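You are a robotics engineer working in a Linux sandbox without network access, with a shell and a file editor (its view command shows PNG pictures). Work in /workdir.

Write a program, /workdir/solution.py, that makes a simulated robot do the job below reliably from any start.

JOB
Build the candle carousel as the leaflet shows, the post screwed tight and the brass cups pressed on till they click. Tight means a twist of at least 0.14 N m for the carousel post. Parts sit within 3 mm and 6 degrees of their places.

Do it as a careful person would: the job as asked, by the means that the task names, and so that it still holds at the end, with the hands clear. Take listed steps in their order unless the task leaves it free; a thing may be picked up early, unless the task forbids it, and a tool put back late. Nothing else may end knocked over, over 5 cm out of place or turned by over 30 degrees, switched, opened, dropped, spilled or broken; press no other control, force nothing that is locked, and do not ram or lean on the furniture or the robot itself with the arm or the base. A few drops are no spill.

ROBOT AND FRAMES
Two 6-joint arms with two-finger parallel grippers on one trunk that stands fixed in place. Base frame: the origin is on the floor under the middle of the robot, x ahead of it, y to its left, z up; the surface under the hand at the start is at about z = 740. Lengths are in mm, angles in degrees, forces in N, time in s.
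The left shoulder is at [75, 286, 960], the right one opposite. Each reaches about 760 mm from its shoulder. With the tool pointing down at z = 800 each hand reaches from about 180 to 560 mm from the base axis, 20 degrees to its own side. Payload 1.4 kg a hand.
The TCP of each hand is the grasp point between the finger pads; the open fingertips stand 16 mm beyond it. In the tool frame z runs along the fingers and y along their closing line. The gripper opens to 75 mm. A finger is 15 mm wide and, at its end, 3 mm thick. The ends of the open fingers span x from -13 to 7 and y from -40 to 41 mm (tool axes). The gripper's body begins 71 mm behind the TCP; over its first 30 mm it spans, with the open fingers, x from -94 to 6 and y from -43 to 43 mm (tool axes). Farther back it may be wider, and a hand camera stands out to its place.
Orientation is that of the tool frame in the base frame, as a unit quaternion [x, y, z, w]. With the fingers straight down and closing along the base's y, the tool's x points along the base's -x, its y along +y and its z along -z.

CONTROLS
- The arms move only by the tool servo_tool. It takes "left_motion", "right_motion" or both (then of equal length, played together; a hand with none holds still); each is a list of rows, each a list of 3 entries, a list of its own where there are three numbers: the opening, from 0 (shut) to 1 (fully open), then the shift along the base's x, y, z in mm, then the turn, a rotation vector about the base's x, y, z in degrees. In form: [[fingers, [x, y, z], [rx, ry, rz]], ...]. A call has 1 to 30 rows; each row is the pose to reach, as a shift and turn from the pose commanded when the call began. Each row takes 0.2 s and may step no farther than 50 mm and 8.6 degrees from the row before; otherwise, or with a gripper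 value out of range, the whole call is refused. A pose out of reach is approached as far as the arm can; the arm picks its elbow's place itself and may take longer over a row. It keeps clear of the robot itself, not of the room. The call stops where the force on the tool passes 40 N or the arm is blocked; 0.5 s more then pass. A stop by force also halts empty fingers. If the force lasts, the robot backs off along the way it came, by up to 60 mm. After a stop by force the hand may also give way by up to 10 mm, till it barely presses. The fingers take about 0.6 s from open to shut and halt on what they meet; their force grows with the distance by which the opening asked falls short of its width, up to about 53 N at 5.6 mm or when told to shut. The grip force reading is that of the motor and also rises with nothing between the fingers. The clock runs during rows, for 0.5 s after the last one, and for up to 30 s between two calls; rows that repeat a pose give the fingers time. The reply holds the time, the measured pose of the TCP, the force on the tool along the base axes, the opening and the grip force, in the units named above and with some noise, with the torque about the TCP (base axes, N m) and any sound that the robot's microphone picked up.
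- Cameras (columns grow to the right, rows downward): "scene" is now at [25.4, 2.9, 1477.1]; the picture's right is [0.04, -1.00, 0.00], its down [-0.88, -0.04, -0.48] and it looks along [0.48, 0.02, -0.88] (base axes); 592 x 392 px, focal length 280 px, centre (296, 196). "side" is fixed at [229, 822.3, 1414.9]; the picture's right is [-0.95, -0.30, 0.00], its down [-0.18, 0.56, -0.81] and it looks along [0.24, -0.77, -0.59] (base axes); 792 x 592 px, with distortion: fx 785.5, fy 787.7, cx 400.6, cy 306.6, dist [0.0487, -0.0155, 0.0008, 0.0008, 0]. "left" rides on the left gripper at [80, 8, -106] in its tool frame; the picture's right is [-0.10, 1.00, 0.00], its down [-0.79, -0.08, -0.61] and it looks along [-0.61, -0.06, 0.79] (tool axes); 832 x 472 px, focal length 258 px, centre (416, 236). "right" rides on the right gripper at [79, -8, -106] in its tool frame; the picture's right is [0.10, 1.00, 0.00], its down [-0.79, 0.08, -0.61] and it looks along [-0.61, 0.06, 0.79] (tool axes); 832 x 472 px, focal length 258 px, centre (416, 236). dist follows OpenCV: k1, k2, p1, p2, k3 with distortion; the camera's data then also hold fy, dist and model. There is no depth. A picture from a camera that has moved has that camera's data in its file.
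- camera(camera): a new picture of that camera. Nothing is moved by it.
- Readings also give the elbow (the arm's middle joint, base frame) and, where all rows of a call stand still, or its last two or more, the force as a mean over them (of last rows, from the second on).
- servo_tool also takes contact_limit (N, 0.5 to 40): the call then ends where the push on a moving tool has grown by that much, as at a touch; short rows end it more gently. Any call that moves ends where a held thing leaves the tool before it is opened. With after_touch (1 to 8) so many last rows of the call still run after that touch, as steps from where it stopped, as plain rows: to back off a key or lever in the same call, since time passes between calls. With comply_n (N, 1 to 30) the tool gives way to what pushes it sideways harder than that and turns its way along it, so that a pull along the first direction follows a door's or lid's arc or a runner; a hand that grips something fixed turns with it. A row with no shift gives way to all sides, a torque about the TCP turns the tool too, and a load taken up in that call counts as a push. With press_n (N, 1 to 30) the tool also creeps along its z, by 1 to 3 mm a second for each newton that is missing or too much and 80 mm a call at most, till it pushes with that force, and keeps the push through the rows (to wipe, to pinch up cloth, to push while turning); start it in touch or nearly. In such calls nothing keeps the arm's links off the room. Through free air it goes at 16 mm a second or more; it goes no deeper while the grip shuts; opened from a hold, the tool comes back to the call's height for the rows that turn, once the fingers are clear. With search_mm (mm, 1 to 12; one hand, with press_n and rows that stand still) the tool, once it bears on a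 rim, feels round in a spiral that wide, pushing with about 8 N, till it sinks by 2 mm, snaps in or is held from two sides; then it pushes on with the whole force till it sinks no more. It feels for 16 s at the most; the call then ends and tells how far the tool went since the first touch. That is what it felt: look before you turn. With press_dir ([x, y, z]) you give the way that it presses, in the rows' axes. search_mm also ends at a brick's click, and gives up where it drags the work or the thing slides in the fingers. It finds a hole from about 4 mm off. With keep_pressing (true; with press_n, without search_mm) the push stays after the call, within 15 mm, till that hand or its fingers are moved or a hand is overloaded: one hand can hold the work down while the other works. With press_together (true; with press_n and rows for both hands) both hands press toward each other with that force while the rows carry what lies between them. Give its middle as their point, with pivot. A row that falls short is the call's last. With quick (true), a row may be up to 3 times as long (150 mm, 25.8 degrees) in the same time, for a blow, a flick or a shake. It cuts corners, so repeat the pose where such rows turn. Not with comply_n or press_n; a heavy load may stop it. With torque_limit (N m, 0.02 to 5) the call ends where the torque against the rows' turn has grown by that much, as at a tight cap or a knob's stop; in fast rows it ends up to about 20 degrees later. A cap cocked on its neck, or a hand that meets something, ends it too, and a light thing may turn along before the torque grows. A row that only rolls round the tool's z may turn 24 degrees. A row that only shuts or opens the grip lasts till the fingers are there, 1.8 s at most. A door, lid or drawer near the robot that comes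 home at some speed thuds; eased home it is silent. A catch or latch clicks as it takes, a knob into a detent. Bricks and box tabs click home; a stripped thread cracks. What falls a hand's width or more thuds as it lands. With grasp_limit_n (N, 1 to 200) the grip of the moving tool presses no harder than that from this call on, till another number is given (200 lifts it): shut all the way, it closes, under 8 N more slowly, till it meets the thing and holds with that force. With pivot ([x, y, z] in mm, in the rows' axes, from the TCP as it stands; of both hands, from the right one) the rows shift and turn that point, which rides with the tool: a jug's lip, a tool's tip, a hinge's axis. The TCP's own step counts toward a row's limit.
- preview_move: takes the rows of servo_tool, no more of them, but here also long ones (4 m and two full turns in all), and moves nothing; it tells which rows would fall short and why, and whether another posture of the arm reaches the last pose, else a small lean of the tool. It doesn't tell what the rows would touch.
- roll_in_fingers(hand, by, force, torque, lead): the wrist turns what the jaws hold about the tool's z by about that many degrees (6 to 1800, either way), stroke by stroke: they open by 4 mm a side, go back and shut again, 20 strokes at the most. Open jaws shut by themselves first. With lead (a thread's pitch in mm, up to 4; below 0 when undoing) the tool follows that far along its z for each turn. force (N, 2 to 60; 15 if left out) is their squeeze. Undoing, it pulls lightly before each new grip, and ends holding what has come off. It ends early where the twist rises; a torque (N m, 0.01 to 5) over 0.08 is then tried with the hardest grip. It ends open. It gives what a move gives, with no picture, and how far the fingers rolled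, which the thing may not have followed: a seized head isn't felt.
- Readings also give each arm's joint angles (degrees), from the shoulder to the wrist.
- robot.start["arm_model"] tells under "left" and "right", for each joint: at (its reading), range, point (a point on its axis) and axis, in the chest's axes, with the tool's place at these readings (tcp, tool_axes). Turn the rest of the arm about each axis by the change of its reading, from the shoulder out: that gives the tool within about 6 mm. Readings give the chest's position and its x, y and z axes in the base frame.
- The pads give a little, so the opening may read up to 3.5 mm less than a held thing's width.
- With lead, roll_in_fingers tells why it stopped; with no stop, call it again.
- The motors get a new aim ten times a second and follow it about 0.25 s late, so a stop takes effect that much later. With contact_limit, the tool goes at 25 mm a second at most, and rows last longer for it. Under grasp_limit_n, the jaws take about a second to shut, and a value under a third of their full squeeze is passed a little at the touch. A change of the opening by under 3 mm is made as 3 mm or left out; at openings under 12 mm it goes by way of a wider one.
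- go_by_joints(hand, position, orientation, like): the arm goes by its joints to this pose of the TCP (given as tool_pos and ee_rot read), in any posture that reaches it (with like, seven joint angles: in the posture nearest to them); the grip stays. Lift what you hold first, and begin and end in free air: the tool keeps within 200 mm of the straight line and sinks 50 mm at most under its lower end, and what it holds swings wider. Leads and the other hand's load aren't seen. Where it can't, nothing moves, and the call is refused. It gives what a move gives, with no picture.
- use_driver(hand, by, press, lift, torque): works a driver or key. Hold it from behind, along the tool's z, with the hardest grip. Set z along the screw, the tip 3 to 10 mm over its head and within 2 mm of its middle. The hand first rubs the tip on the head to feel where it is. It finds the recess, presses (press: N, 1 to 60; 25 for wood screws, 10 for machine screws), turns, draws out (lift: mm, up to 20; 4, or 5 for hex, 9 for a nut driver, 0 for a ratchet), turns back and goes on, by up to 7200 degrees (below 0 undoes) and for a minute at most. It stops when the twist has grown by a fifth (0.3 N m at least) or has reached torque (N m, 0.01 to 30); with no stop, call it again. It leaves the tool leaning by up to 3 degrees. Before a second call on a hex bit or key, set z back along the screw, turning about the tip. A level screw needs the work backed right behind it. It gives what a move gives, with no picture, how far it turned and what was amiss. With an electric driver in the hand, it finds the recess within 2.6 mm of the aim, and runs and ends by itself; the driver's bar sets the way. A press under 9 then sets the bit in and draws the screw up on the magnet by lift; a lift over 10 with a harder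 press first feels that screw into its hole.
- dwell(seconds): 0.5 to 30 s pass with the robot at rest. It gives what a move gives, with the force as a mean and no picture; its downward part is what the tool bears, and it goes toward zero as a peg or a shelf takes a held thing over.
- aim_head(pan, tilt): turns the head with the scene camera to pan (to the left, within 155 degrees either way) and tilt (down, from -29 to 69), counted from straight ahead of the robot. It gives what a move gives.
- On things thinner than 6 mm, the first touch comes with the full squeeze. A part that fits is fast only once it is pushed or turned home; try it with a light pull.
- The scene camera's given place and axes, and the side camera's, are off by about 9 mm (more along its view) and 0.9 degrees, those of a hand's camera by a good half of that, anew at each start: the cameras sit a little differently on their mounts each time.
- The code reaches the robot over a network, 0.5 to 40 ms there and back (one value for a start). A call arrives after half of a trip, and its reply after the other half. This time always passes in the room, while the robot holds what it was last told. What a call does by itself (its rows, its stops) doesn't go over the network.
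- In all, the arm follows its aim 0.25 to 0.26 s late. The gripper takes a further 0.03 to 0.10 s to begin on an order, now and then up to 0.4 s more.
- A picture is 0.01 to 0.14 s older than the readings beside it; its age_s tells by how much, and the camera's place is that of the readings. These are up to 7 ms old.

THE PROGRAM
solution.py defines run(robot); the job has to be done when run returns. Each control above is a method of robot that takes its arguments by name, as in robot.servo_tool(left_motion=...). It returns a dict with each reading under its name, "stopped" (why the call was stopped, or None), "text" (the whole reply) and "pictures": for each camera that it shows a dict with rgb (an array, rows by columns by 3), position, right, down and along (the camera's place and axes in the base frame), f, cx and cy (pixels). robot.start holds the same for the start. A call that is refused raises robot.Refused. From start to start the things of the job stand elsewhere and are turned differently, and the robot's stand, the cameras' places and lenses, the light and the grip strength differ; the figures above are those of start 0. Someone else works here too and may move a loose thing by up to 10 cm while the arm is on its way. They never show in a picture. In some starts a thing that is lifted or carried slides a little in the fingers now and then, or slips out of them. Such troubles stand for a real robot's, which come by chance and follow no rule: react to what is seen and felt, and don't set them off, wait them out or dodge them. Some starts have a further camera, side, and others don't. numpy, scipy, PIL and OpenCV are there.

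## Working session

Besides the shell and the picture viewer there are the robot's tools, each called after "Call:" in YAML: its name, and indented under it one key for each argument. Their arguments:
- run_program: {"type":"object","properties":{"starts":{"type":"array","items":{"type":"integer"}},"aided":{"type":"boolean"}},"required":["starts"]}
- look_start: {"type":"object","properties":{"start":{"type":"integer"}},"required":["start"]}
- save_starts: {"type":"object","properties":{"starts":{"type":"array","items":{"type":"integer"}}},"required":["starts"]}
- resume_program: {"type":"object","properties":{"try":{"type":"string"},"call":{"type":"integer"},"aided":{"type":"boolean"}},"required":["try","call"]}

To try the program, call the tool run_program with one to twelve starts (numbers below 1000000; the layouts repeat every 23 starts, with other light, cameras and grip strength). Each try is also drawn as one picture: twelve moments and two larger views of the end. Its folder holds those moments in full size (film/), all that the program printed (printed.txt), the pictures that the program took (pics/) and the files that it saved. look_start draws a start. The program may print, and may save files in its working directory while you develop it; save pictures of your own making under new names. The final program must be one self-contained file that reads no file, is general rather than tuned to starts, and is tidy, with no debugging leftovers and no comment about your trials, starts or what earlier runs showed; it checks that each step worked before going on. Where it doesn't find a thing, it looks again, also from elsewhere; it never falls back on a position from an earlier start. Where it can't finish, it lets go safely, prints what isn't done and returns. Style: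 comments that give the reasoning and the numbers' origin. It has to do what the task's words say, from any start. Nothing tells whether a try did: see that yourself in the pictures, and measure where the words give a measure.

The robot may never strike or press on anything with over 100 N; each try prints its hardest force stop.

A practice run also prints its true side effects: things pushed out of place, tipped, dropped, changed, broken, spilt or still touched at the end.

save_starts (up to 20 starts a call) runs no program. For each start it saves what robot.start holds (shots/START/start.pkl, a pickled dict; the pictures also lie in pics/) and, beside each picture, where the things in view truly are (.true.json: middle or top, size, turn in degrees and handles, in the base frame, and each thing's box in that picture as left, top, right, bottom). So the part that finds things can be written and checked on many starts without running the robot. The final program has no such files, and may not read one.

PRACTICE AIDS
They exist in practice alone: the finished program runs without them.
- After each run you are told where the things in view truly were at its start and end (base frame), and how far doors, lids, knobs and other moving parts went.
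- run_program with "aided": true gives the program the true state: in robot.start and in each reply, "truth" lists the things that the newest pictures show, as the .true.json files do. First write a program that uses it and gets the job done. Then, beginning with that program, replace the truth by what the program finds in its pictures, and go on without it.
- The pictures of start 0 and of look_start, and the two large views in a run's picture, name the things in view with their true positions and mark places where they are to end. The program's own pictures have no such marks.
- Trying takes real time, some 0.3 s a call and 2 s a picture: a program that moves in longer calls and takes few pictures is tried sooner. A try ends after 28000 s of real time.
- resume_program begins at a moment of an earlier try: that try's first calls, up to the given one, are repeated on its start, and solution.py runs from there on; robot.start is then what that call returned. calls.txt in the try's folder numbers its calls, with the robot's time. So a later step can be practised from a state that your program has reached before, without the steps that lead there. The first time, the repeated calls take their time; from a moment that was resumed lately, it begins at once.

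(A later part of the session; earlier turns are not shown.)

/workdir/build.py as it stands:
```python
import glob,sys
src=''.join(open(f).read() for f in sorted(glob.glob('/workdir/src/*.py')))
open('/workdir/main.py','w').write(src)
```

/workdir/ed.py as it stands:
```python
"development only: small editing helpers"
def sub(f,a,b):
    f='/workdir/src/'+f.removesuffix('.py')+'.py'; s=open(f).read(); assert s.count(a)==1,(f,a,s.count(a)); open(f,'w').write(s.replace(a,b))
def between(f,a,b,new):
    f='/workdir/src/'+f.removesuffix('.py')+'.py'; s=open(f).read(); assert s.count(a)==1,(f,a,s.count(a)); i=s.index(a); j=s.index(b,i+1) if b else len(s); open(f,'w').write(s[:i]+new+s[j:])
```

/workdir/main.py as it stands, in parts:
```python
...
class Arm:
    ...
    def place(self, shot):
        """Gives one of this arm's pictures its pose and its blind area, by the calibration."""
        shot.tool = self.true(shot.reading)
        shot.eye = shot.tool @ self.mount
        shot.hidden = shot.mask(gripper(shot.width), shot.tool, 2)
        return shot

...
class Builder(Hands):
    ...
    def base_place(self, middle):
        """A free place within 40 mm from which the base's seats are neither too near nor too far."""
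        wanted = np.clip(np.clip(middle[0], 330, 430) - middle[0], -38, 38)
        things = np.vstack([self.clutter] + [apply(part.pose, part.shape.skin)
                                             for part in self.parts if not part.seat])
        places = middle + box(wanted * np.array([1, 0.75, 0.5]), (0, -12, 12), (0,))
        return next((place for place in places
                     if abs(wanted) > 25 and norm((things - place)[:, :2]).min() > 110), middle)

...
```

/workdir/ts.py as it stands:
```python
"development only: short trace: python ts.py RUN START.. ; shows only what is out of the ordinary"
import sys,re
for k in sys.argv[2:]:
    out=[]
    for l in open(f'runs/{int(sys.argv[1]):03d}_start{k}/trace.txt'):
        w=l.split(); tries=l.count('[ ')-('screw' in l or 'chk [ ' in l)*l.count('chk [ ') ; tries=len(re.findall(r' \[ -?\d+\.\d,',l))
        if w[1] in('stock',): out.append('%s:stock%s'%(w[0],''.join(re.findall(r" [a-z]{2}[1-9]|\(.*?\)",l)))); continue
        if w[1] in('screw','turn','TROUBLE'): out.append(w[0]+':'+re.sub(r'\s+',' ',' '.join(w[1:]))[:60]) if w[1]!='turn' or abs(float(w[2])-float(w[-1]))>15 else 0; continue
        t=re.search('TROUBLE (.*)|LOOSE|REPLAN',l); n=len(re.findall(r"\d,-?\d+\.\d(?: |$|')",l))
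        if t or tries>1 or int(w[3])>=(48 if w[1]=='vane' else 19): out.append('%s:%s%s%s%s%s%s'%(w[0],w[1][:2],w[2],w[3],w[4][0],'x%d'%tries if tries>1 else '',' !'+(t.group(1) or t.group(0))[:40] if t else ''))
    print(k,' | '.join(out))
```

```bash
cd /workdir; cat src/g_world.py src/h_plan.py; cat dev.py
```

```text
# ---------------------------------------------------------------------------------------------
# What stands on the table, and how much room it leaves
# ---------------------------------------------------------------------------------------------

def map_clutter(shots, known):
    """Points on everything that is neither table nor part, and the cells of bare table.

    A cube is empty if pictures show bare table behind it, and nothing floats. Pixels that show
    known parts say nothing either way.
    """
    sums = np.zeros((len(LEVELS), *GRID, 4), np.float32)
    for shot in shots:
        seen = (1 - shot.hidden) * (sum(shot.mask(shape, pose, 4) for shape, pose in known) == 0)
        wood = np.maximum(shot.colour("brown"), shot.colour("beech"))
        layers = np.dstack([seen, shot.colour("table") * seen, wood * seen,
                            shot.colour("metal") * seen]).astype(np.float32)
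        for k, level in enumerate(LEVELS):
            sums[k] += shot.flat(layers, TABLE + level, CORNER, GRID, CELL)
    seen, table, wood, metal = np.moveaxis(sums, -1, 0)
    solid = table < 0.3 + 0.1 * seen
    top = np.zeros(GRID, np.uint8)
    bare = ndimage.binary_opening(~solid[0], np.ones((5, 5)))
    cv2.fillConvexPoly(top, cv2.convexHull(np.argwhere(bare)[:, ::-1].astype(np.int32)), 1)
    top = ndimage.binary_erosion(top, iterations=3, border_value=1)
    solid[0] = ndimage.binary_opening(solid[0] & top & (seen[0] > 0.9), np.ones((2, 2)))
    cells = np.argwhere(solid[0])
    feet = np.c_[CORNER + CELL * cells, np.full(len(cells), TABLE + 3)]
    apart = np.full(GRID, np.inf)  # from the nearest known part
    apart[tuple(cells.T)] = np.min([shape.distance(apply(inv(pose), feet))
                                    for shape, pose in known], axis=0)
    solid[0] &= apart >= 3
    heights = np.cumprod(solid, axis=0).sum(0) * CELL + CELL * solid[0]
    blobs, count = ndimage.label(solid[0])
    for blob in (blobs == k + 1 for k in range(count)):
        if blob.sum() < 40 and metal[0][blob].sum() > 0.5 * seen[0][blob].sum():
            heights[blob] = 92  # the tab of a wick, which is too thin to be carved
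        elif blob.sum() < 40 and apart[blob].min() < 18:
            heights[blob] = 0  # a part's shadow
        elif blob.sum() < 1000 and wood[0][blob].sum() > 0.5 * seen[0][blob].sum():
            heights[blob] = np.minimum(heights[blob], 21)  # the racks are 20 mm high
        elif blob.sum() > 1000:
            # A leaflet hides the table behind it. It leans back by 25 to 30 degrees.
            slope = 2.2 * CELL * np.cumsum(blob, axis=0)
            heights[blob] = np.where(heights > LEVELS[-1] + CELL, np.minimum(slope, 230),
                                     np.minimum(heights, slope + 20))[blob]
    columns = heights[..., None] > np.arange(0, 240, CELL)
    shell = np.argwhere(columns & ~ndimage.binary_erosion(columns, border_value=1))
    return shell * CELL + [*CORNER, TABLE], top & ~solid[0]


def ball_grid(xs, ys, zs, radius):
    return np.c_[box(xs, ys, zs), np.full(len(xs) * len(ys) * len(zs), float(radius))]


def finger_balls(width):
    """Balls (x, y, z, radius) that fill the fingers, in the tool frame."""
    rows = [(14.4, 5, -2.6, 3, 1.6), (10, 4, -7, 3, 2.2), (4, 3.5, -12, 3, 2.8),
            (-3, 3, -16, 3, 3.4), (-12, 2.5, -21, 4, 4.4), (-24, 0, -24, 3, 7), (-40, -3, -33, 3, 10)]
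    return np.vstack([ball_grid(np.linspace(near, far, count), [s * (width / 2 + r)], [z], r)
                      for z, near, far, count, r in rows for s in (-1, 1)])


def hand_balls(width):
    """The same for the rest of the hand: sliders, body, motor, wrist and camera."""
    slider = width / 2 + 17
    return np.vstack([
        ball_grid([-58, -40, -22, -3], [-slider, -slider / 3, slider / 3, slider], [-64], 11),
        ball_grid(np.linspace(-81, -7, 5), np.linspace(-36, 36, 5), [-86], 16),
        [[-44, 0, -118, 34], [*WRIST, 48], [88, 0, -114, 24], [55, 0, -135, 20], [20, 0, -135, 20]]])


FOREARM = np.r_[ball_grid([-180, -120, -60], [0], [-30], 50), ball_grid([0, 40], [0], [0], 50)]


# For each kind: what bears it, its homes there, the height above its home at which it meets
# the rim, the height below which it is surely in, and how much farther from the camera it seems
# to be in the fingers than it is. The post's home is where its thread takes.
FITS = {"post": (None, [shift(25.5 * Z)], 8.5, 2, 0),
        "tree": (None, [shift([*hole, 15]) for hole in HOLES], 7, 3, 0),
        "cup": (None, [shift([*pin, 20]) for pin in PINS], 6.3, 3.6, -1.1),
        "candle": ("cup", [shift(12 * Z)], 12.4, 7, 1.2),
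        "hub": ("post", [shift(125.5 * Z)], 19.5, 12, 0.7),
        "vane": ("hub", [slot @ shift([19.5, 0, 31]) for slot in SLOTS], 13, 7.5, -0.9)}
DROOP = turn(2.8 * Y)  # a vane that is let go hangs in the play of its slot


class Seat:
    """A place for a part: `home` is its pose on the part that bears it, or else on the base."""

    def __init__(self, bench, name, bearer, number):
        self.bench, self.bearer, self.number = bench, bearer, number
        _, homes, self.depth, self.inside, self.bias = FITS[name]
        self.home, self.spins = homes[number], name == "vane"
        self.hides = {"tree": 5, "candle": 12.4, "vane": 13}.get(name, -1)

    @property
    def pose(self):
        return self.bench.on(self.bearer) @ self.home


class Part:
    """A thing on the table. Once it is built in, it has a `seat`, and `home` is its pose on
    what bears it. `held` is its pose in the tool frame while it is carried."""

    def __init__(self, kind, pose):
        self.kind, self.shape, self.pose = kind, kind.shape, pose
        self.seat = self.home = self.held = self.gripped = self.hung = self.choice = None
        self.failures = np.zeros(2 * len(GRASPS[kind.name]))  # by arm and grasp

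    @property
    def showing(self):
        """Its shape without what is hidden in its seat or rack."""
        return self.shape.sunk(self.seat.hides) if self.seat else self.kind.showing(self.pose)


class Room:
    """Tells how far an arm keeps from everything, as things stand now."""

    AMPLE = 18.0  # more clearance than this isn't worth telling apart

    def __init__(self, clutter, base, parts, rotor=False):
        """With `rotor`, all the space under the finished rotor counts as taken."""
        self.base = base[:3, 3]
        self.drum = (116, 197) if rotor else (100, 20)  # radius and height
        self.tree = cKDTree(np.vstack([clutter, [self.base]]
                                      + [apply(part.pose, part.shape.skin) for part in parts]),
                            balanced_tree=False)

    def from_things(self, points, reach):
        """Distances from everything but the table itself."""
        slab = np.abs(points - [0, 0, PLATFORM[1] - 30]) - [PLATFORM[0], 430, 30]
        base = np.stack([norm(points[..., :2] - self.base[:2]), points[..., 2] - TABLE],
                        axis=-1) - self.drum
        return np.minimum.reduce([self.tree.query(points, distance_upper_bound=reach)[0],
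                                  norm(np.maximum(slab, 0)), norm(np.maximum(base, 0))])

    def around(self, poses, balls, rise=0.0):
        """For each pose, the clearance of balls that ride on it, after lifting them by `rise`."""
        points = np.c_[balls[:, :3], np.ones(len(balls))] @ poses[..., :3, :].swapaxes(-1, -2)
        points[..., 2] += rise
        room = np.minimum(points[..., 2] - TABLE - balls[:, 3], self.AMPLE).min(-1)
        for radius in np.unique(balls[:, 3]):
            room = np.minimum(room, self.from_things(points[..., balls[:, 3] == radius, :],
                                                     radius + self.AMPLE).min(-1) - radius)
        return room

    def clearance(self, arm, postures, width, load=None, tips_rise=0.0):
        """For each posture. `load` is points on a held part, in the tool frame."""
        links, balls = arm.links(postures), finger_balls(width)
        tools = links[..., 6, :, :]
        rooms = [self.around(tools, balls, tips_rise * ramp(balls[:, 2], -20, 0)),
                 self.around(tools, hand_balls(width)),
                 self.around(links[..., 3, :, :], FOREARM)]
        if load is not None:
            rooms.append(self.around(tools, np.c_[load, np.full(len(load), 2.0)]))
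        return np.min(rooms, axis=0)


# ---------------------------------------------------------------------------------------------
# Planning: which hand takes which part how, and where it is set down on the way if need be
# ---------------------------------------------------------------------------------------------

PAD = np.array([0.5, 0, 11.5])  # the middle of the pads' ends, 4.5 mm short of the tips
SPINS = np.array([turn(a * Z) for a in range(0, 360, 12)])


class Grasp:
    """`pose` is the tool in the part's frame, `width` what lies between the pads.

    `awkward` is what it costs to put the part into its seat this way. A `loose` grasp only
    serves to bring it nearer, and the part may turn in it. One that comes at a `skew` to the
    part's faces turns it by `squaring` (in the tool frame) as the fingers shut.
    """

    def __init__(self, at, orientation, pitch, width, slack, cost, awkward=0.0, loose=False,
                 skew=0.0):
        square, self.pose = (shift(at) @ orientation @ tool_pose(np.zeros(3), yaw, pitch)
                             @ shift(-PAD) for yaw in (0, skew))
        self.squaring = inv(square) @ self.pose
        self.width, self.opening, self.cost, self.loose = width, width + 2 * slack, cost, loose
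        # Beyond a pitch of 20 the camera sees a seat too flatly to tell how far away it is, and
        # below -10 the part hides it.
        self.awkward = awkward + max(pitch - 20, -10 - pitch, 0) / 5


def round_grasps(height, width, steepest=45, awkward=0.0):
    """Across the axis. Pitches beyond `steepest` only serve to turn a fallen part over."""
    pitches = [-45, -30, -15, 0, 10, 20, 30, 38, 45, 55, 75, 90, 105, 125, 135, 150, 170, 195, 225]
    return [Grasp(height * Z, np.eye(4), pitch, width, 7,
                  min(abs(pitch - 15) / 40, 1) + (abs(pitch) > steepest), awkward)
            for pitch in pitches]


def far_grasps(height, width, rolls):
    """For bringing a round part nearer: the higher up it is held and the more the hand is rolled,
    the farther the hand can lean before its camera meets the table."""
    return [Grasp(height * Z, turn(roll * X), pitch, width, 7, 3 + abs(roll) / 24, np.inf, True)
            for roll in rolls for pitch in (45, 50)]


def vane_grasps():
    """Grasps from the sides of the vane's length, each facing either way at several pitches.

    The first ones hold the bar by its sides with the camera over the tenon, and only they put
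    it in. A far vane is only reached by a leaning hand, which has to take it as it can.
    """
    square = [(0, 0, (11, 0, 8.5), 10), (0, 180, (16, 0, 8.5), 10)] + [
        (side, yaw, at, width) for side, at, width in
        ((90, (20, -2, 6), 12), (180, (21, 0, 3.5), 10), (270, (20, 2, 6), 12)) for yaw in (0, 180)]
    grasps = [Grasp(at, turn(side * X) @ turn(yaw * Z), pitch, width, 5,
                    (side > 90) + abs(pitch - 10) / 50, np.inf if side else yaw / 20)
              for side, yaw, at, width in square for pitch in (-35, -20, 0, 15, 26, 38)]
    loose = [(side, yaw, 0, (22, 0, 8), 11, (-20, 0, 15, 26))  # upright in the rack
             for side in (-13, 13) for yaw in (0, 180)]
    loose += [(side, yaw, skew, at, width, (15, 26, 38, 44)) for side, at, width, skews in (
        (83, (22, -2, 6), 12, (-32, -16, 0, 16, 32)), (33, (24, -1, 8), 13, (-32, -16, 0, 16, 32)),
        (210, (24, 1, 4), 13, (-25, 0, 25))) for yaw in (0, 180) for skew in skews]  # as it lies
    loose += [(81, yaw, 0, (0, -5, z), 9, (15, 26, 32, 38))  # on its side, by the tenon's ends
              for yaw, z in ((90, -8.8), (-90, -12))]
    return grasps + [Grasp(at, turn(side * X) @ turn(yaw * Z), pitch, width, 5 + abs(skew) / 4,
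                           3 + abs(pitch - 10) / 50 + abs(skew) / 16 + (yaw % 180 > 0),
                           np.inf, True, skew)
                     for side, yaw, skew, at, width, pitches in loose for pitch in pitches]


# Trees are held by their widest tier, the post by its neck. A candle is best held low: with a
# longer lever it turns in the fingers when its foot rubs on the cup.
GRASPS = {"post": round_grasps(90, 19.5),
          "tree": round_grasps(14, 28.5) + far_grasps(28, 23.4, (-12, 0, 12)),
          "cup": round_grasps(10, 24) + far_grasps(17, 24, (-24, -12, 12, 24)),
          "candle": round_grasps(27, 14, 60) + round_grasps(45, 14, 60, 2.5),
          "hub": round_grasps(18, 56),
          "vane": vane_grasps()}


def way_out(tools):
    """The steepest way up on which open fingers stay beside what they have let go."""
    closing = tools[..., :3, 1]
    return unit(Z - closing * closing[..., 2:])


def lifted(tools, distance):
    tools = tools.copy()
    tools[..., :3, 3] += distance * way_out(tools)
    return tools


def stance_costs(arm, tools, grasp, room):
    """How cramped each tool pose is, by the joints' stops and by things nearby; inf if too much."""
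    cost = np.full(len(tools), np.inf)
    postures, slack = arm.solve(tools)
    above, slack_above = arm.solve(lifted(tools, 35))
    slack = np.minimum(slack, slack_above + 2)
    k = np.flatnonzero(slack > 3)
    if len(k):
        # Fingertips have to come close to what is under them, but to nothing beside them. The
        # lower one of a rolled hand may brush the table as it opens, and so may a loose grasp.
        free = room.clearance(arm, np.array([postures[k], above[k]]), grasp.opening,
                              tips_rise=11).min(0)
        under = room.around(tools[k], finger_balls(grasp.opening),
                            5 * np.abs(tools[k, 2:3, 1]) + 5 * grasp.loose)
        cramped = 4 * ramp(free, 16, 3) ** 2 + 5 * ramp(free, 7, 3)
        strained = 1.5 * ramp(slack[k], 14, 3) ** 2 + np.abs(postures[k, 5]) / 400
        cost[k] = np.where((free > 3) & (under > 0.8), cramped + strained, np.inf)
    return cost


def stances(ways, kind, poses, room, wanted=None):
    """For each pose of a part and each way (arm, grasp): the best stance's cost and tool pose."""
    spins = SPINS if kind.round else SPINS[:1]
    poses, costs, best = np.reshape(poses, (-1, 1, 4, 4)), [], []
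    for k, (arm, grasp) in enumerate(ways):
        tools = poses @ spins @ grasp.pose
        cost = np.full(tools.shape[:2], np.inf)
        # The closing line's slope: a rolling part is taken squarely, a loose grasp nearly so.
        slope = 0.45 if grasp.loose else 0.12 if kind.round else 1
        downward = (tools[..., 2, 2] < -0.2) & (np.abs(tools[..., 2, 1]) < slope)
        if downward.any() and (wanted is None or wanted[k]):
            cost[downward] = stance_costs(arm, tools[downward], grasp, room)
        costs.append(cost.min(1) + grasp.cost / 2)
< truncated lines 283-284 >
...rn np.stack(costs, axis=1), np.stack(best, axis=1)


def resting_places(part, room, bare):
    """Poses on free spots of the table in which the part can be let go.

    Returns them, the risk of each, and for each the index of the pose in which it comes to rest.
    """
    kind = part.kind
    spots = box(range(220, 600, 20), range(-400, 401, 20), [TABLE + 20])
    cells = tuple(np.int32((spots[:, :2] - CORNER) / CELL).T)
    free = np.minimum(room.from_things(spots, 99), CELL * ndimage.distance_transform_edt(bare)[cells])
    # Roomy spots that both arms reach are best; they are taken well apart.
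    merit = np.where(free > 28, np.minimum(free, 80) - norm(spots[:, :2] - [340, 0]) / 10, -np.inf)
    places = [apply(part.pose, kind.shape.middle)[:2]]
    while len(places) < (14 if kind.round else 24) and np.isfinite(merit.max()):
        places.append(spots[merit.argmax(), :2])
        merit[norm(spots[:, :2] - places[-1]) < 45] = -np.inf
    # Each entry: which way is up, at what height, the risk, and the entry that it settles into.
    if kind.round:
        releases = [(Z, 0, 0, 0)]
        if tilt(part.pose) > 20:
            releases.append((kind.rests[1][0], 0, 1, 1))
    else:
        releases = [(BLADE_FLAT, 0, 0, 0), (TIPS_FLAT, 0, 0.3, 0), (ON_SIDE, 0, 0, 2)]
        if part.pose[2, 1] > 0.3:
            releases.append((TIPS_ON_SIDE, 20, 1, 2))  # high enough for the hand to lie level
    poses, risks, settles, firsts = [], [], [], []
    for up, height, risk, into in releases:
        firsts.append(len(poses))
        own = [kind.resting(up, yaw, place, height) for place in places
               for yaw in ([0] if up is Z else range(0, 360, 20))]
        poses, risks = poses + own, risks + [risk] * len(own)
        settles += range(firsts[into], firsts[into] + len(own))
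    poses, settles = np.array(poses), np.array(settles)
    points = np.c_[kind.shape.core, np.ones(len(kind.shape.core))] @ poses[:, :3].swapaxes(1, 2)
    free = np.minimum(room.from_things(points, 30), norm(points[..., :2] - room.base[:2]) - 100)
    free = free.min(1) - 3
    cells = np.clip(np.int32((points[..., :2] - CORNER) / CELL), 0, np.subtract(GRID, 1))
    good = (free > 8) & bare[cells[..., 0], cells[..., 1]].all(1)
    good &= good[settles]
    return poses[good], (risks + ramp(free, 20, 8))[good], (np.cumsum(good) - 1)[settles[good]]


class Leg:
    """One carry: an arm takes the part with `grasp` at tool pose `take` and lets go at `put`."""

    EFFORT = 2.0  # a further carry is worth this much in stance costs

    def __init__(self, bench, part, seats, via_table=False, direct=True):
        """The first carry of the cheapest chain from the part's pose to any of the seats."""
        kind, ways = part.kind, bench.ways(part.kind.name)
        held = any(arm.load is part for arm in bench.arms)
        room, later = bench.room(part), bench.room(part, rotor=not kind.round)
        places, risks, settles = resting_places(part, later, bench.bare) if via_table else ([], 0, [])
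        poses = [part.pose, *(seat.pose for seat in seats), *places]
        first_place = 1 + len(seats)

        def everywhere(ways):
            near = stances(ways, kind, poses[:first_place], room)
            wanted = [not grasp.loose or held or np.isfinite(cost)
                      for (_, grasp), cost in zip(ways, near[0][0])]
            return map(np.concatenate, zip(near, stances(ways, kind, places, later, wanted)))

        costs, tools = everywhere(ways)
        costs[:first_place] += part.failures
        costs[1:first_place] += [grasp.awkward for _, grasp in ways]
        if bench.built("vane"):
            costs[0] += 6 * np.isinf(stances(ways, kind, poses[:1], later)[0][0])
        to_go = np.r_[np.inf, np.zeros(len(seats)), np.full(len(places), np.inf)]
        for _ in range(3 * via_table):
            onward = costs[first_place:] + (costs + to_go[:, None]).min(0) + self.EFFORT
            to_go[first_place:] = onward.min(1)[settles] + risks
        to_go[1:first_place] = 0 if direct else np.inf
        self.part = part
        self.choice = part.choice if held else (costs[0] + (costs + to_go[:, None]).min(0)).argmin()
        self.arm, self.grasp = ways[self.choice]
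        costs, tools = costs[:, self.choice], tools[:, self.choice]
        if held:
            # It goes on as it now lies in the fingers; any place is better than none.
            actual = copy.copy(self.grasp)
            actual.pose, actual.loose = inv(part.held), kind.round and actual.loose
            new_costs, new_tools = (values[:, 0] for values in everywhere([(self.arm, actual)]))
            new_costs[1:first_place] += part.failures[self.choice] + actual.awkward
            tools = np.where(np.isfinite(new_costs)[:, None, None], new_tools, tools)
            costs = np.r_[0, np.minimum(new_costs, costs + 60)[1:]]
            to_go[first_place:] = np.minimum(to_go[first_place:], 50)
        goal = (costs + to_go).argmin()
        self.cost = costs[0] + costs[goal] + to_go[goal] + self.EFFORT
        self.take, self.put, self.goal = tools[0], tools[goal], poses[goal]
        self.seat = seats[goal - 1] if 0 < goal < first_place else None
        self.rest = places[settles[goal - first_place]] if goal >= first_place else self.goal


def raised(arm, posture, height, slant=(0, 0)):
    """Postures that take the TCP up to a height: in a line as far as the arm reaches, then on
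    by turning the shoulder."""
    pose = arm.tool(posture)
    steps = [shift([*np.multiply(slant, min(dz, 100)), dz]) @ pose
             for dz in np.arange(0, max(height - pose[2, 3], 0) + 10, 10)]
    postures, slack = arm.solve(np.array(steps))
    postures = np.vstack([posture, postures[1:][np.minimum.accumulate(slack[1:]) > 2]])
    while arm.tool(postures[-1])[2, 3] < height - 5 and postures[-1, 1] > -40:
        postures = np.vstack([postures, np.minimum(postures[-1] + [0, -2, 0, 2, 0, 0], HIGHEST - 2)])
    return postures


def best_slant(arm, posture, room, load):
    """How far to go aside for each mm up, so that the hand comes out from among things."""
    def tightest(slant):
        free = room.clearance(arm, raised(arm, posture, 980, slant), arm.opening, load)
        return (free - np.minimum(free[0] + np.arange(len(free)) - 2.5, 12)).min()

    if tightest((0, 0)) > 0:
        return 0, 0
    return max((polar(steep, angle) for steep in (0, 0.2, 0.45, 0.9) for angle in range(0, 360, 30)),
               key=lambda slant: min(tightest(slant), 1) - norm(slant))


def route(arm, goal, room, load=None, over=95):
    """A way through the joints to a posture: up, across and down, no higher than it has to be.

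    Far moves keep `over` mm above the table: 95 clears any loose part, wherever it has been put.
    """
    start = arm.posture
    hang = 16 if load is None else max(16, arm.pose[2, 3] - apply(arm.pose, load)[:, 2].min())
    far = norm(gap(arm.tool(goal), arm.pose)[:3]) > 40 or np.abs(goal - start).max() > 15
    lowest = TABLE + over + hang if far else 0
    heights = [lowest, *range(int(max(lowest, 850)) + 25, 1100, 25)]
    detours = [np.zeros(6)] + [np.array([swerve, -20 * pull, 25 * pull, -5 * pull, 0, 0])
                               for pull in (1, 0, 2) for swerve in (0, -20, 20) if pull or swerve]
    ends = room.clearance(arm, np.array([start, goal]), arm.opening, load).min()
    out, back = (best_slant(arm, posture, room, load) for posture in (start, goal))
    best = (-np.inf, None)
    for detour, height in itertools.product(detours, heights):
        up, down = raised(arm, start, height, out), raised(arm, goal, height, back)[::-1]
        via = np.clip((up[-1] + down[0]) / 2 + detour, LOWEST + 2, HIGHEST - 2)
        across = densify(np.array([up[-1], via, down[0]]), 1.0)
        path = densify(np.vstack([up, across, down]), 1.0)
        if arm.tool(across)[:, 2, 3].min() < lowest - 15:
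            continue
        free = room.clearance(arm, path, arm.opening, load).min()
        if free > min(ends - 2.5, 15) and room.clearance(
                arm, across, arm.opening, load).min() > (15 if far else ends - 2.5):
            return path
        best = max(best, (free, path), key=lambda option: option[0])
    if best[0] < min(ends - 3, 5):
        raise Trouble(f"no clear way for the {arm.name} arm")
    return best[1]
"development only: recording, checkpoints, overlays"
import pickle,os,sys,time,numpy as np,cv2,main
np.set_printoptions(precision=1,suppress=True,linewidth=190)
class Rec:
    def __init__(s,robot,n=0): s.r=robot; s.start=robot.start; s.Refused=robot.Refused; s.n=n; s.log=[]; s.shots=[]; s.marks={}
    def __getattr__(s,name):
        if name.startswith('_'): raise AttributeError(name)
        def call(**k):
            r=getattr(s.r,name)(**k); s.n+=1; s.log.append((s.n,name,k,{a:b for a,b in r.items() if a!='pictures'})); return r
        return call
R=None
def install(robot,n=0):
    global R; R=Rec(robot,n); look=main.Arm.look; init=main.Fit.__init__
    def look2(a):
        s=look(a); s.rec=dict(n=R.n,arm=a.name,eye=s.eye,tool=s.tool,width=s.width,f=s.f,centre=s.centre,fits=[],tag=sys._getframe(1).f_code.co_name); R.shots.append(s.rec); return s
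    def init2(f,shots,shape,prior,*a,**k):
        init(f,shots,shape,prior,*a,**k)
        if len(shots)==1 and hasattr(shots[0],'rec') and shots[0].rec['tag']!='pictures':
            name=[n for n,v in vars(main).items() if isinstance(v,main.Shape) and v.pieces is getattr(shape,'first',shape).pieces and v.mouths is getattr(shape,'first',shape).mouths]; shots[0].rec['fits'].append(dict(shape=name[0] if name else '?',pose=f.pose,prior=prior,share=f.share,count=f.count,doubt=f.doubt))
    main.Arm.look=look2; main.Fit.__init__=init2; return R
class P(pickle.Pickler):
    def persistent_id(s,o):
        if isinstance(o,Rec): return ('robot',)
        if R and o is R.Refused: return ('none',)
        if isinstance(o,main.Kind): return ('kind',o.name)
        if isinstance(o,main.Shape): return ('shape',[n for n,v in vars(main).items() if v is o][0])
        if isinstance(o,main.Shot): return ('none',)
class U(pickle.Unpickler):
    def persistent_load(s,p): return R if p[0]=='robot' else main.KINDS[p[1]] if p[0]=='kind' else getattr(main,p[1]) if p[0]=='shape' else None
def mark(job,label=''):
    for a in job.arms: a.reply={k:v for k,v in a.reply.items() if k!='pictures'}
    with open(f'ck_{R.n}.pkl','wb') as f: P(f).dump(job)
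    R.marks[R.n]=label
def load(path):
    j=U(open(path,'rb')).load(); j.__dict__.setdefault('last',None); j.__dict__.setdefault('shifted',j.__dict__.get('slid',False)); [a.__dict__.setdefault('adrift',False) for a in j.arms]; [p.seat.__dict__.setdefault('bias',0) for p in j.parts if p.seat]; j.__dict__.setdefault('fallen',set()); j.refused=R.Refused if R else None
    for p in j.parts:
        if len(p.failures)!=2*len(main.GRASPS[p.kind.name]): p.failures=np.zeros(2*len(main.GRASPS[p.kind.name]))
    c=j.clutter; tall=c[c[:,2]>740+86]; pts=np.vstack([main.apply(p.pose,p.shape.skin) for p in j.parts if p.kind.name in('vane','candle') and not p.seat]+[np.zeros((1,3))])
    bad=tall[main.cKDTree(pts[:,:2]).query(tall[:,:2])[0]<20]
    if len(bad) and int(path.split('runs/')[1][:3])<36: j.clutter=c[~((main.cKDTree(bad[:,:2]).query(c[:,:2])[0]<1)&(c[:,2]>741))]
    return j
def save(): pickle.dump(dict(log=R.log,shots=R.shots,marks=R.marks),open('dev.pkl','wb'))
def begin(robot,cls):
    "a fresh job, or the checkpoint named in /workdir/resume.txt if this is a resumed try"
    if robot.start.get('clock',0)>0 or 'left_tool_pos' not in robot.start:
        def off(line):
            d,n=line.split(); j=load(f'/workdir/runs/{d}/ck_{n}.pkl'); S=robot.start
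            if 'left_tool_pos' in S: return sum(main.norm(a.reading[:3,3]-S[a.name+'_tool_pos']) for a in j.arms)
            return min(main.norm((a.reading@a.given_mount)[:3,3]-S['pictures'][a.name]['position']) for a in j.arms if a.name in S['pictures'])
        d,n=min(open('/workdir/resume.txt').read().strip().split('\n'),key=off).split()
        install(robot,int(n)); job=load(f'/workdir/runs/{d}/ck_{n}.pkl'); job.__class__=cls; print('resumed',d,n); return job,True
    return cls(install(robot)),False
def trace(*a):
    with open('trace.txt','a') as f: print(*a,file=f)
class Stop(Exception): pass
class J(main.Builder):
  def miss(s,leg):
    m=super().miss(leg); t='%.1f,%.1f,%.1f'%tuple(m[:3]); s.tr.append(t+"'"*(sys._getframe(1).f_code.co_name=='observe')); return m
  def slide_in(s,*a):
    s.tr.append('['); r=super().slide_in(*a); s.tr.append(']'); return r
  def next_kind(s):
    n=super().next_kind()
    if os.path.exists('/workdir/only.txt'):
      held=[a.load.kind.name for a in s.arms if a.load]; n=next(iter(held+[k for k in open('/workdir/only.txt').read().split() if len(s.built(k))<main.KINDS[k].count]),None if s.tight else 'tree')
    return n
  def press(s,leg,*a):
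    n=R.n; r=super().press(leg,*a); s.tr+=['P%d%s%d'%(R.n-n,' ' if r else '! ',leg.arm.force[2])]*(R.n>n); return r
  def check(s,shot,part):
    p=part.pose
    try: return super().check(shot,part)
    finally: f=shot.rec['fits'][-1]; s.tr.append('chk %s %.2f%s'%(main.gap(f['pose'],f['prior'])[2:5],f['share'],'' if part.seat else ' LOOSE'))
  def turn_rotor(s,a):
    h=s.built('hub')[0]; p=h.pose; r=super().turn_rotor(a); s.tr.append('turn %d %s got %.0f'%(a,r,main.gap(h.pose,p)[5])); return r
  def retreat(s):
    if not getattr(s,'skip',0): super().retreat()
  def look_again(s,r):
    if r>int(open('/workdir/cap.txt').read()): mark(s); raise Stop
    if not s.__dict__.pop('skip',0): super().look_again(r)
  def take(s,leg):
    try: r=super().take(leg); s.tr+=[] if r else ['REPLAN']; return r
    finally: s.tr.append('w%.1f'%leg.arm.width)
  def step(s):
    mark(s)
    if os.path.exists('/workdir/stop.txt') and eval(open('/workdir/stop.txt').read()): raise Stop
    s.tr=[]; s.t0=time.time(); n=R.n
    try: super().step()
    except Exception as t: s.tr.append('TROUBLE %s'%t); raise
    finally: trace(n,*s.tr)
  def carry(s,leg):
    s.tr+=[leg.part.kind.name,leg.arm.name[0],leg.choice%len(main.GRASPS[leg.part.kind.name]),'%s%.1f %.0fs'%('=' if leg.seat else '>',leg.cost,time.time()-s.t0)]; super().carry(leg)
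  def screw(s,post):
    b=s.base; super().screw(post); s.tr+=['screw',main.gap(s.base,b)[[0,1,5]]]
  def take_stock(s,shots):
    super().take_stock(shots); trace(R.n,'stock',s.base[:2,3],*['%s%d'%(n[:2],len(s.loose(n))) for n in main.KINDS],[(p.kind.name,round(main.tilt(p.pose))) for p in s.parts if p.kind.round and main.tilt(p.pose)>10])
def go(robot,until=None):
    import traceback
    job,resumed=begin(robot,J)
    try:
        job.skip=resumed; job.build(); mark(job); job.stand_back(); print('built',[len(job.built(k)) for k in main.KINDS])
    except Stop: print('stopped',[len(job.built(k)) for k in main.KINDS])
    except Exception: print(traceback.format_exc()[-700:])
    finally: save()
```

```bash
cd /workdir; python - <<'E'
from ed import *
sub('k_job','''"""A free place within 40 mm from which the base's seats are neither too near nor too far."""
        wanted = np.clip(np.clip(middle[0], 330, 430) - middle[0], -38, 38)''','''"""A free place from which the base's seats are neither too near nor too far.

        Setting it down misses by up to 8 mm, and the base has to stay within 50 mm of its place.
        """
        wanted = np.clip(np.clip(middle[0], 330, 430) - middle[0], -33, 33)''')
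E
python build.py; rm stop.txt; cat solution.py; ls only.txt
```

```text
import sys; sys.path.insert(0,'/workdir')
import dev
def run(robot): dev.go(robot)ls: cannot access 'only.txt': No such file or directory
```

Call:
run_program:
  starts: [23,25,27,28,32,33]

```text
start 23: the program ran to its end; ended at 1755 s after 964 calls; force stops 0; side effects: none; picture: runs/039_start23/film.png
truly, at the start (base frame, mm): carousel base middle [450.0, -5.0, 757.0], turned -90.0 degrees; red taper candle middle [557.0, -210.0, 785.0], turned -109.0 degrees; wax fir tree middle [638.0, -260.0, 768.0], turned -90.0 degrees; red taper candle middle [543.0, -253.0, 785.0], turned -109.0 degrees; wax fir tree middle [297.0, -108.0, 768.0], turned -113.0 degrees; red taper candle middle [528.0, -295.0, 785.0], turned -109.0 degrees; wax fir tree middle [343.0, -280.0, 768.0], turned -18.0 degrees; red taper candle middle [513.0, -338.0, 785.0], turned -109.0 degrees; wax fir tree middle [286.0, -190.0, 768.0], turned 25.0 degrees; rotor hub middle [422.0, 332.0, 755.0], turned -119.0 degrees; rotor vane middle [468.0, 157.0, 746.0], turned -61.0 degrees; rotor vane middle [612.0, 233.0, 750.0], turned 79.0 degrees; rotor vane middle [264.0, 71.0, 750.0], turned 62.0 degrees; rotor vane middle [290.0, 250.0, 750.0], turned 170.0 degrees; rotor vane middle [623.0, 94.0, 750.0], turned -125.0 degrees; rotor vane middle [577.0, 379.0, 750.0], turned 65.0 degrees
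truly, at the end (base frame, mm): carousel base middle [449.0, -5.0, 757.0], turned -89.0 degrees; red taper candle middle [450.0, -82.0, 811.0], turned -109.0 degrees; wax fir tree middle [412.0, -43.0, 783.0], turned -85.0 degrees; red taper candle middle [371.0, -6.0, 811.0], turned -83.0 degrees; wax fir tree middle [411.0, 33.0, 783.0], turned -63.0 degrees; red taper candle middle [528.0, -4.0, 811.0], turned -91.0 degrees; wax fir tree middle [488.0, -42.0, 783.0], turned -114.0 degrees; red taper candle middle [448.0, 73.0, 811.0], turned -90.0 degrees; wax fir tree middle [295.0, -270.0, 753.0], turned 2.0 degrees; rotor hub middle [449.0, -5.0, 903.0], turned 159.0 degrees; rotor vane middle [509.0, -28.0, 918.0], turned -21.0 degrees; rotor vane middle [612.0, 233.0, 750.0], turned 79.0 degrees; rotor vane middle [500.0, 35.0, 918.0], turned 39.0 degrees; rotor vane middle [327.0, 241.0, 750.0], turned -11.0 degrees; rotor vane middle [390.0, 19.0, 918.0], turned 159.0 degrees; rotor vane middle [577.0, 379.0, 750.0], turned 65.0 degrees
Trouble: a tree is not where it was
Trouble: a tree is not where it was
Trouble: something keeps the fingers from a tree
Trouble: no hand can bring a tree to its seat
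Trouble: a vane slipped out of the left hand
a tree has left its seat
Trouble: no hand can bring a tree to its seat
Trouble: no hand can bring a tree to its seat
Trouble: no hand can bring a tree to its seat
stopped [1, 3, 4, 4, 1, 3]

start 25: the program ran to its end; ended at 1514 s after 871 calls; force stops 0; side effects: none; picture: runs/039_start25/film.png
truly, at the start (base frame, mm): carousel base middle [454.0, -101.0, 757.0], turned -92.0 degrees; red taper candle middle [457.0, -302.0, 785.0], turned -85.0 degrees; wax fir tree middle [271.0, -118.0, 768.0], turned -72.0 degrees; red taper candle middle [461.0, -346.0, 785.0], turned -85.0 degrees; wax fir tree middle [375.0, -370.0, 768.0], turned 89.0 degrees; red taper candle middle [464.0, -391.0, 785.0], turned -85.0 degrees; wax fir tree middle [557.0, -341.0, 768.0], turned -178.0 degrees; red taper candle middle [468.0, -436.0, 785.0], turned -85.0 degrees; wax fir tree middle [303.0, -237.0, 768.0], turned -75.0 degrees; rotor hub middle [425.0, 55.0, 755.0], turned 94.0 degrees; rotor vane middle [617.0, 46.0, 750.0], turned 167.0 degrees; rotor vane middle [324.0, 166.0, 750.0], turned 23.0 degrees; rotor vane middle [695.0, 284.0, 750.0], turned -3.0 degrees; rotor vane middle [424.0, 241.0, 750.0], turned 167.0 degrees; rotor vane middle [278.0, 24.0, 750.0], turned 161.0 degrees; rotor vane middle [644.0, 196.0, 750.0], turned -27.0 degrees
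truly, at the end (base frame, mm): carousel base middle [454.0, -101.0, 757.0], turned -90.0 degrees; red taper candle middle [533.0, -101.0, 811.0], turned -4.0 degrees; wax fir tree middle [492.0, -140.0, 783.0], turned -112.0 degrees; red taper candle middle [376.0, -102.0, 811.0], turned -61.0 degrees; wax fir tree middle [416.0, -140.0, 783.0], turned 64.0 degrees; red taper candle middle [455.0, -179.0, 811.0], turned -29.0 degrees; wax fir tree middle [493.0, -63.0, 783.0], turned -93.0 degrees; red taper candle middle [454.0, -24.0, 811.0], turned 2.0 degrees; wax fir tree middle [416.0, -63.0, 783.0], turned 0.0 degrees; rotor hub middle [454.0, -101.0, 903.0], turned -33.0 degrees; rotor vane middle [458.0, -37.0, 918.0], turned 87.0 degrees; rotor vane middle [451.0, -165.0, 918.0], turned -93.0 degrees; rotor vane middle [508.0, -136.0, 918.0], turned -33.0 degrees; rotor vane middle [400.0, -67.0, 918.0], turned 147.0 degrees; rotor vane middle [512.0, -72.0, 918.0], turned 27.0 degrees; rotor vane middle [397.0, -130.0, 918.0], turned -153.0 degrees
Trouble: a cup is not where it was
built [1, 4, 4, 4, 1, 6]

start 27: the program ran to its end; ended at 1822 s after 1222 calls; force stops 0; side effects: cr cup1 is still touched; picture: runs/039_start27/film.png
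truly, at the start (base frame, mm): carousel base middle [477.0, 55.0, 757.0], turned -89.0 degrees; red taper candle middle [569.0, -169.0, 785.0], turned -99.0 degrees; wax fir tree middle [632.0, -119.0, 768.0], turned -90.0 degrees; red taper candle middle [562.0, -214.0, 785.0], turned -99.0 degrees; wax fir tree middle [352.0, 234.0, 768.0], turned -172.0 degrees; red taper candle middle [554.0, -258.0, 785.0], turned -99.0 degrees; wax fir tree middle [402.0, -311.0, 768.0], turned 13.0 degrees; red taper candle middle [547.0, -302.0, 785.0], turned -99.0 degrees; wax fir tree middle [367.0, -258.0, 768.0], turned -16.0 degrees; rotor hub middle [290.0, -105.0, 755.0], turned -168.0 degrees; rotor vane middle [571.0, 435.0, 750.0], turned 104.0 degrees; rotor vane middle [465.0, 379.0, 750.0], turned -3.0 degrees; rotor vane middle [329.0, 347.0, 750.0], turned 132.0 degrees; rotor vane middle [301.0, 15.0, 750.0], turned -85.0 degrees; rotor vane middle [490.0, 228.0, 764.0], turned -90.0 degrees; rotor vane middle [582.0, 222.0, 750.0], turned -20.0 degrees
truly, at the end (base frame, mm): carousel base middle [435.0, 61.0, 757.0], turned -80.0 degrees; red taper candle middle [569.0, -169.0, 785.0], turned -99.0 degrees; wax fir tree middle [391.0, 92.0, 783.0], turned -127.0 degrees; red taper candle middle [562.0, -214.0, 785.0], turned -99.0 degrees; wax fir tree middle [465.0, 105.0, 783.0], turned -150.0 degrees; red taper candle middle [554.0, -258.0, 785.0], turned -99.0 degrees; wax fir tree middle [479.0, 30.0, 783.0], turned -61.0 degrees; red taper candle middle [547.0, -302.0, 785.0], turned -99.0 degrees; wax fir tree middle [404.0, 17.0, 783.0], turned -88.0 degrees; rotor hub middle [290.0, -105.0, 755.0], turned -168.0 degrees; rotor vane middle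 [571.0, 435.0, 750.0], turned 104.0 degrees; rotor vane middle [465.0, 379.0, 750.0], turned -3.0 degrees; rotor vane middle [329.0, 347.0, 750.0], turned 132.0 degrees; rotor vane middle [301.0, 15.0, 750.0], turned -85.0 degrees; rotor vane middle [490.0, 228.0, 764.0], turned -90.0 degrees; rotor vane middle [582.0, 222.0, 750.0], turned -20.0 degrees
Trouble: a cup slipped out of the right hand
Trouble: something keeps the fingers from a cup
Trouble: something keeps the fingers from a cup
Trouble: something keeps the fingers from a cup
Trouble: a cup does not go into its seat
Trouble: a cup does not go into its seat
Trouble: a cup does not go into its seat
Trouble: a cup does not go into its seat
stopped [1, 4, 3, 0, 0, 0]

start 28: the program ran to its end; ended at 1682 s after 1019 calls; force stops 0; side effects: none; picture: runs/039_start28/film.png
truly, at the start (base frame, mm): carousel base middle [463.0, 3.0, 757.0], turned -89.0 degrees; red taper candle middle [496.0, -201.0, 785.0], turned -68.0 degrees; wax fir tree middle [272.0, -127.0, 768.0], turned -94.0 degrees; red taper candle middle [513.0, -243.0, 785.0], turned -68.0 degrees; wax fir tree middle [362.0, -264.0, 768.0], turned -39.0 degrees; red taper candle middle [530.0, -284.0, 785.0], turned -68.0 degrees; wax fir tree middle [286.0, -286.0, 768.0], turned 10.0 degrees; red taper candle middle [547.0, -326.0, 785.0], turned -68.0 degrees; wax fir tree middle [309.0, -372.0, 768.0], turned 146.0 degrees; rotor hub middle [276.0, 172.0, 755.0], turned 167.0 degrees; rotor vane middle [417.0, 315.0, 764.0], turned 100.0 degrees; rotor vane middle [301.0, 283.0, 750.0], turned -27.0 degrees; rotor vane middle [647.0, 301.0, 750.0], turned -171.0 degrees; rotor vane middle [454.0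, 160.0, 750.0], turned 161.0 degrees; rotor vane middle [262.0, -41.0, 750.0], turned 117.0 degrees; rotor vane middle [575.0, 180.0, 750.0], turned 59.0 degrees
truly, at the end (base frame, mm): carousel base middle [429.0, 4.0, 757.0], turned -87.0 degrees; red taper candle middle [425.0, 82.0, 811.0], turned 31.0 degrees; wax fir tree middle [392.0, -36.0, 783.0], turned -81.0 degrees; red taper candle middle [351.0, 0.0, 811.0], turned -8.0 degrees; wax fir tree middle [468.0, -32.0, 783.0], turned -132.0 degrees; red taper candle middle [507.0, 8.0, 811.0], turned 10.0 degrees; wax fir tree middle [465.0, 45.0, 783.0], turned 179.0 degrees; red taper candle middle [432.0, -74.0, 811.0], turned -7.0 degrees; wax fir tree middle [389.0, 40.0, 783.0], turned -115.0 degrees; rotor hub middle [428.0, 4.0, 903.0], turned 68.0 degrees; rotor vane middle [405.0, -56.0, 918.0], turned -112.0 degrees; rotor vane middle [389.0, 54.0, 918.0], turned 128.0 degrees; rotor vane middle [452.0, 63.0, 918.0], turned 68.0 degrees; rotor vane middle [492.0, 13.0, 918.0], turned 8.0 degrees; rotor vane middle [468.0, -46.0, 918.0], turned -52.0 degrees; rotor vane middle [365.0, -5.0, 918.0], turned -172.0 degrees
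built [1, 4, 4, 4, 1, 6]

start 32: the program ran to its end; ended at 1893 s after 1111 calls; force stops 0; side effects: none; picture: runs/039_start32/film.png
truly, at the start (base frame, mm): carousel base middle [435.0, -3.0, 757.0], turned -89.0 degrees; red taper candle middle [469.0, -164.0, 785.0], turned -86.0 degrees; wax fir tree middle [311.0, -331.0, 768.0], turned 72.0 degrees; red taper candle middle [472.0, -209.0, 785.0], turned -86.0 degrees; wax fir tree middle [275.0, -111.0, 768.0], turned -59.0 degrees; red taper candle middle [476.0, -254.0, 785.0], turned -86.0 degrees; wax fir tree middle [369.0, -203.0, 768.0], turned -91.0 degrees; red taper candle middle [479.0, -299.0, 785.0], turned -86.0 degrees; wax fir tree middle [573.0, -258.0, 768.0], turned -88.0 degrees; rotor hub middle [434.0, 159.0, 755.0], turned -85.0 degrees; rotor vane middle [442.0, 362.0, 750.0], turned -17.0 degrees; rotor vane middle [278.0, 86.0, 750.0], turned -96.0 degrees; rotor vane middle [606.0, 42.0, 750.0], turned 91.0 degrees; rotor vane middle [267.0, 309.0, 750.0], turned 108.0 degrees; rotor vane middle [299.0, 216.0, 750.0], turned 4.0 degrees; rotor vane middle [641.0, 271.0, 750.0], turned -95.0 degrees
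truly, at the end (base frame, mm): carousel base middle [435.0, -1.0, 757.0], turned -84.0 degrees; red taper candle middle [443.0, -78.0, 811.0], turned -115.0 degrees; wax fir tree middle [393.0, 33.0, 783.0], turned 163.0 degrees; red taper candle middle [357.0, -9.0, 811.0], turned -61.0 degrees; wax fir tree middle [469.0, 41.0, 783.0], turned 10.0 degrees; red taper candle middle [427.0, 77.0, 811.0], turned 42.0 degrees; wax fir tree middle [476.0, -35.0, 783.0], turned 165.0 degrees; red taper candle middle [512.0, 7.0, 811.0], turned -56.0 degrees; wax fir tree middle [400.0, -43.0, 783.0], turned 88.0 degrees; rotor hub middle [435.0, -1.0, 903.0], turned 32.0 degrees; rotor vane middle [437.0, -65.0, 918.0], turned -88.0 degrees; rotor vane middle [380.0, -35.0, 918.0], turned -148.0 degrees; rotor vane middle [433.0, 63.0, 918.0], turned 92.0 degrees; rotor vane middle [489.0, 33.0, 918.0], turned 32.0 degrees; rotor vane middle [378.0, 29.0, 918.0], turned 152.0 degrees; rotor vane middle [491.0, -31.0, 918.0], turned -28.0 degrees
Trouble: something keeps the fingers from a vane
Trouble: something keeps the fingers from a vane
built [1, 4, 4, 4, 1, 6]

start 33: the program ran to its end; ended at 1649 s after 955 calls; force stops 0; side effects: none; picture: runs/039_start33/film.png
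truly, at the start (base frame, mm): carousel base middle [450.0, 95.0, 757.0], turned -90.0 degrees; red taper candle middle [587.0, -118.0, 785.0], turned -95.0 degrees; wax fir tree middle [303.0, -164.0, 768.0], turned 60.0 degrees; red taper candle middle [583.0, -163.0, 785.0], turned -95.0 degrees; wax fir tree middle [274.0, 185.0, 768.0], turned 54.0 degrees; red taper candle middle [579.0, -207.0, 785.0], turned -95.0 degrees; wax fir tree middle [593.0, -50.0, 768.0], turned -60.0 degrees; red taper candle middle [575.0, -252.0, 785.0], turned -95.0 degrees; wax fir tree middle [398.0, -238.0, 768.0], turned 153.0 degrees; rotor hub middle [289.0, 298.0, 755.0], turned -179.0 degrees; rotor vane middle [355.0, 425.0, 750.0], turned 131.0 degrees; rotor vane middle [619.0, 175.0, 750.0], turned -99.0 degrees; rotor vane middle [664.0, 410.0, 750.0], turned 149.0 degrees; rotor vane middle [299.0, 39.0, 750.0], turned -70.0 degrees; rotor vane middle [452.0, 286.0, 747.0], turned -13.0 degrees; rotor vane middle [546.0, 278.0, 764.0], turned -90.0 degrees
truly, at the end (base frame, mm): carousel base middle [449.0, 104.0, 757.0], turned -91.0 degrees; red taper candle middle [527.0, 102.0, 811.0], turned -57.0 degrees; wax fir tree middle [410.0, 66.0, 783.0], turned -75.0 degrees; red taper candle middle [451.0, 182.0, 811.0], turned -60.0 degrees; wax fir tree middle [489.0, 141.0, 783.0], turned 96.0 degrees; red taper candle middle [372.0, 105.0, 811.0], turned -87.0 degrees; wax fir tree middle [412.0, 143.0, 783.0], turned 83.0 degrees; red taper candle middle [448.0, 26.0, 811.0], turned -130.0 degrees; wax fir tree middle [487.0, 65.0, 783.0], turned 153.0 degrees; rotor hub middle [449.0, 104.0, 903.0], turned -115.0 degrees; rotor vane middle [422.0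, 46.0, 918.0], turned -115.0 degrees; rotor vane middle [486.0, 51.0, 918.0], turned -55.0 degrees; rotor vane middle [386.0, 99.0, 918.0], turned -175.0 degrees; rotor vane middle [513.0, 109.0, 918.0], turned 5.0 degrees; rotor vane middle [413.0, 157.0, 918.0], turned 125.0 degrees; rotor vane middle [477.0, 162.0, 918.0], turned 65.0 degrees
Trouble: something keeps the fingers from a vane
built [1, 4, 4, 4, 1, 6]
```

```bash
cd /workdir; python ts.py 39 23 27 25 32 33 | cut -c1-330
```

```text
23 50:stock po1 tr4 cu4 ca4 hu1 va6 | 72:screw [ 1.5 -1.5 0. ] | 147:trr3= !a tree is not where it was | 180:stock tr4 cu4 ca4 hu1 va6('tree', 97) | 226:trr6= !a tree is not where it was | 262:stock tr2 cu4 ca4 hu1 va6('tree', 96) | 305:trr22> !something keeps the fingers from a tree | 349:stock tr1 cu4 ca4 hu1 va6('tree', 97) |
27 50:stock po1 tr4 cu4 ca4 hu1 va6 | 72:screw [-35.8 1.8 2.8] | 166:screw [0.7 0.4 1.6] | 297:cur4= !a cup slipped out of the right hand | 339:stock cu3 ca4 hu1 va6('cup', 91) | 364:cur6=x2 | 430:cul8> !something keeps the fingers from a cup | 472:stock cu1 ca4 hu1 va6('cup', 93) | 489:cur8> !something keeps the fingers from a 
25 50:stock po1 tr4 cu4 ca4 hu1 va6 | 73:screw [-0.1 -0.6 2.3] | 274:cur4= !a cup is not where it was | 310:stock cu2 ca4 hu1 va6 | 605:var1=x2 | 709:val77> | 767:turn -160 True got -131 | 870:stock
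32 50:stock po1 tr4 cu4 ca4 hu1 va6 | 75:screw [1.2 2.5 4.8] | 162:trl3=x2 | 528:val99> | 548:val4= !something keeps the fingers from a vane | 587:stock va6 | 719:var5=x2 | 874:val5= !something keeps the fingers from a vane | 912:stock va2 | 912:val21> !REPLAN | 915:val91> | 953:val4=x2 | 1030:var1=x2 | 1110:stock
33 50:stock po1 tr4 cu4 ca4 hu1 va6 | 72:screw [2.7 0.2 5.2] | 456:car25> | 494:car25> | 580:val169> | 601:val99> | 734:val1= !something keeps the fingers from a vane | 777:stock va3 | 841:val3= !REPLAN | 954:stock
```

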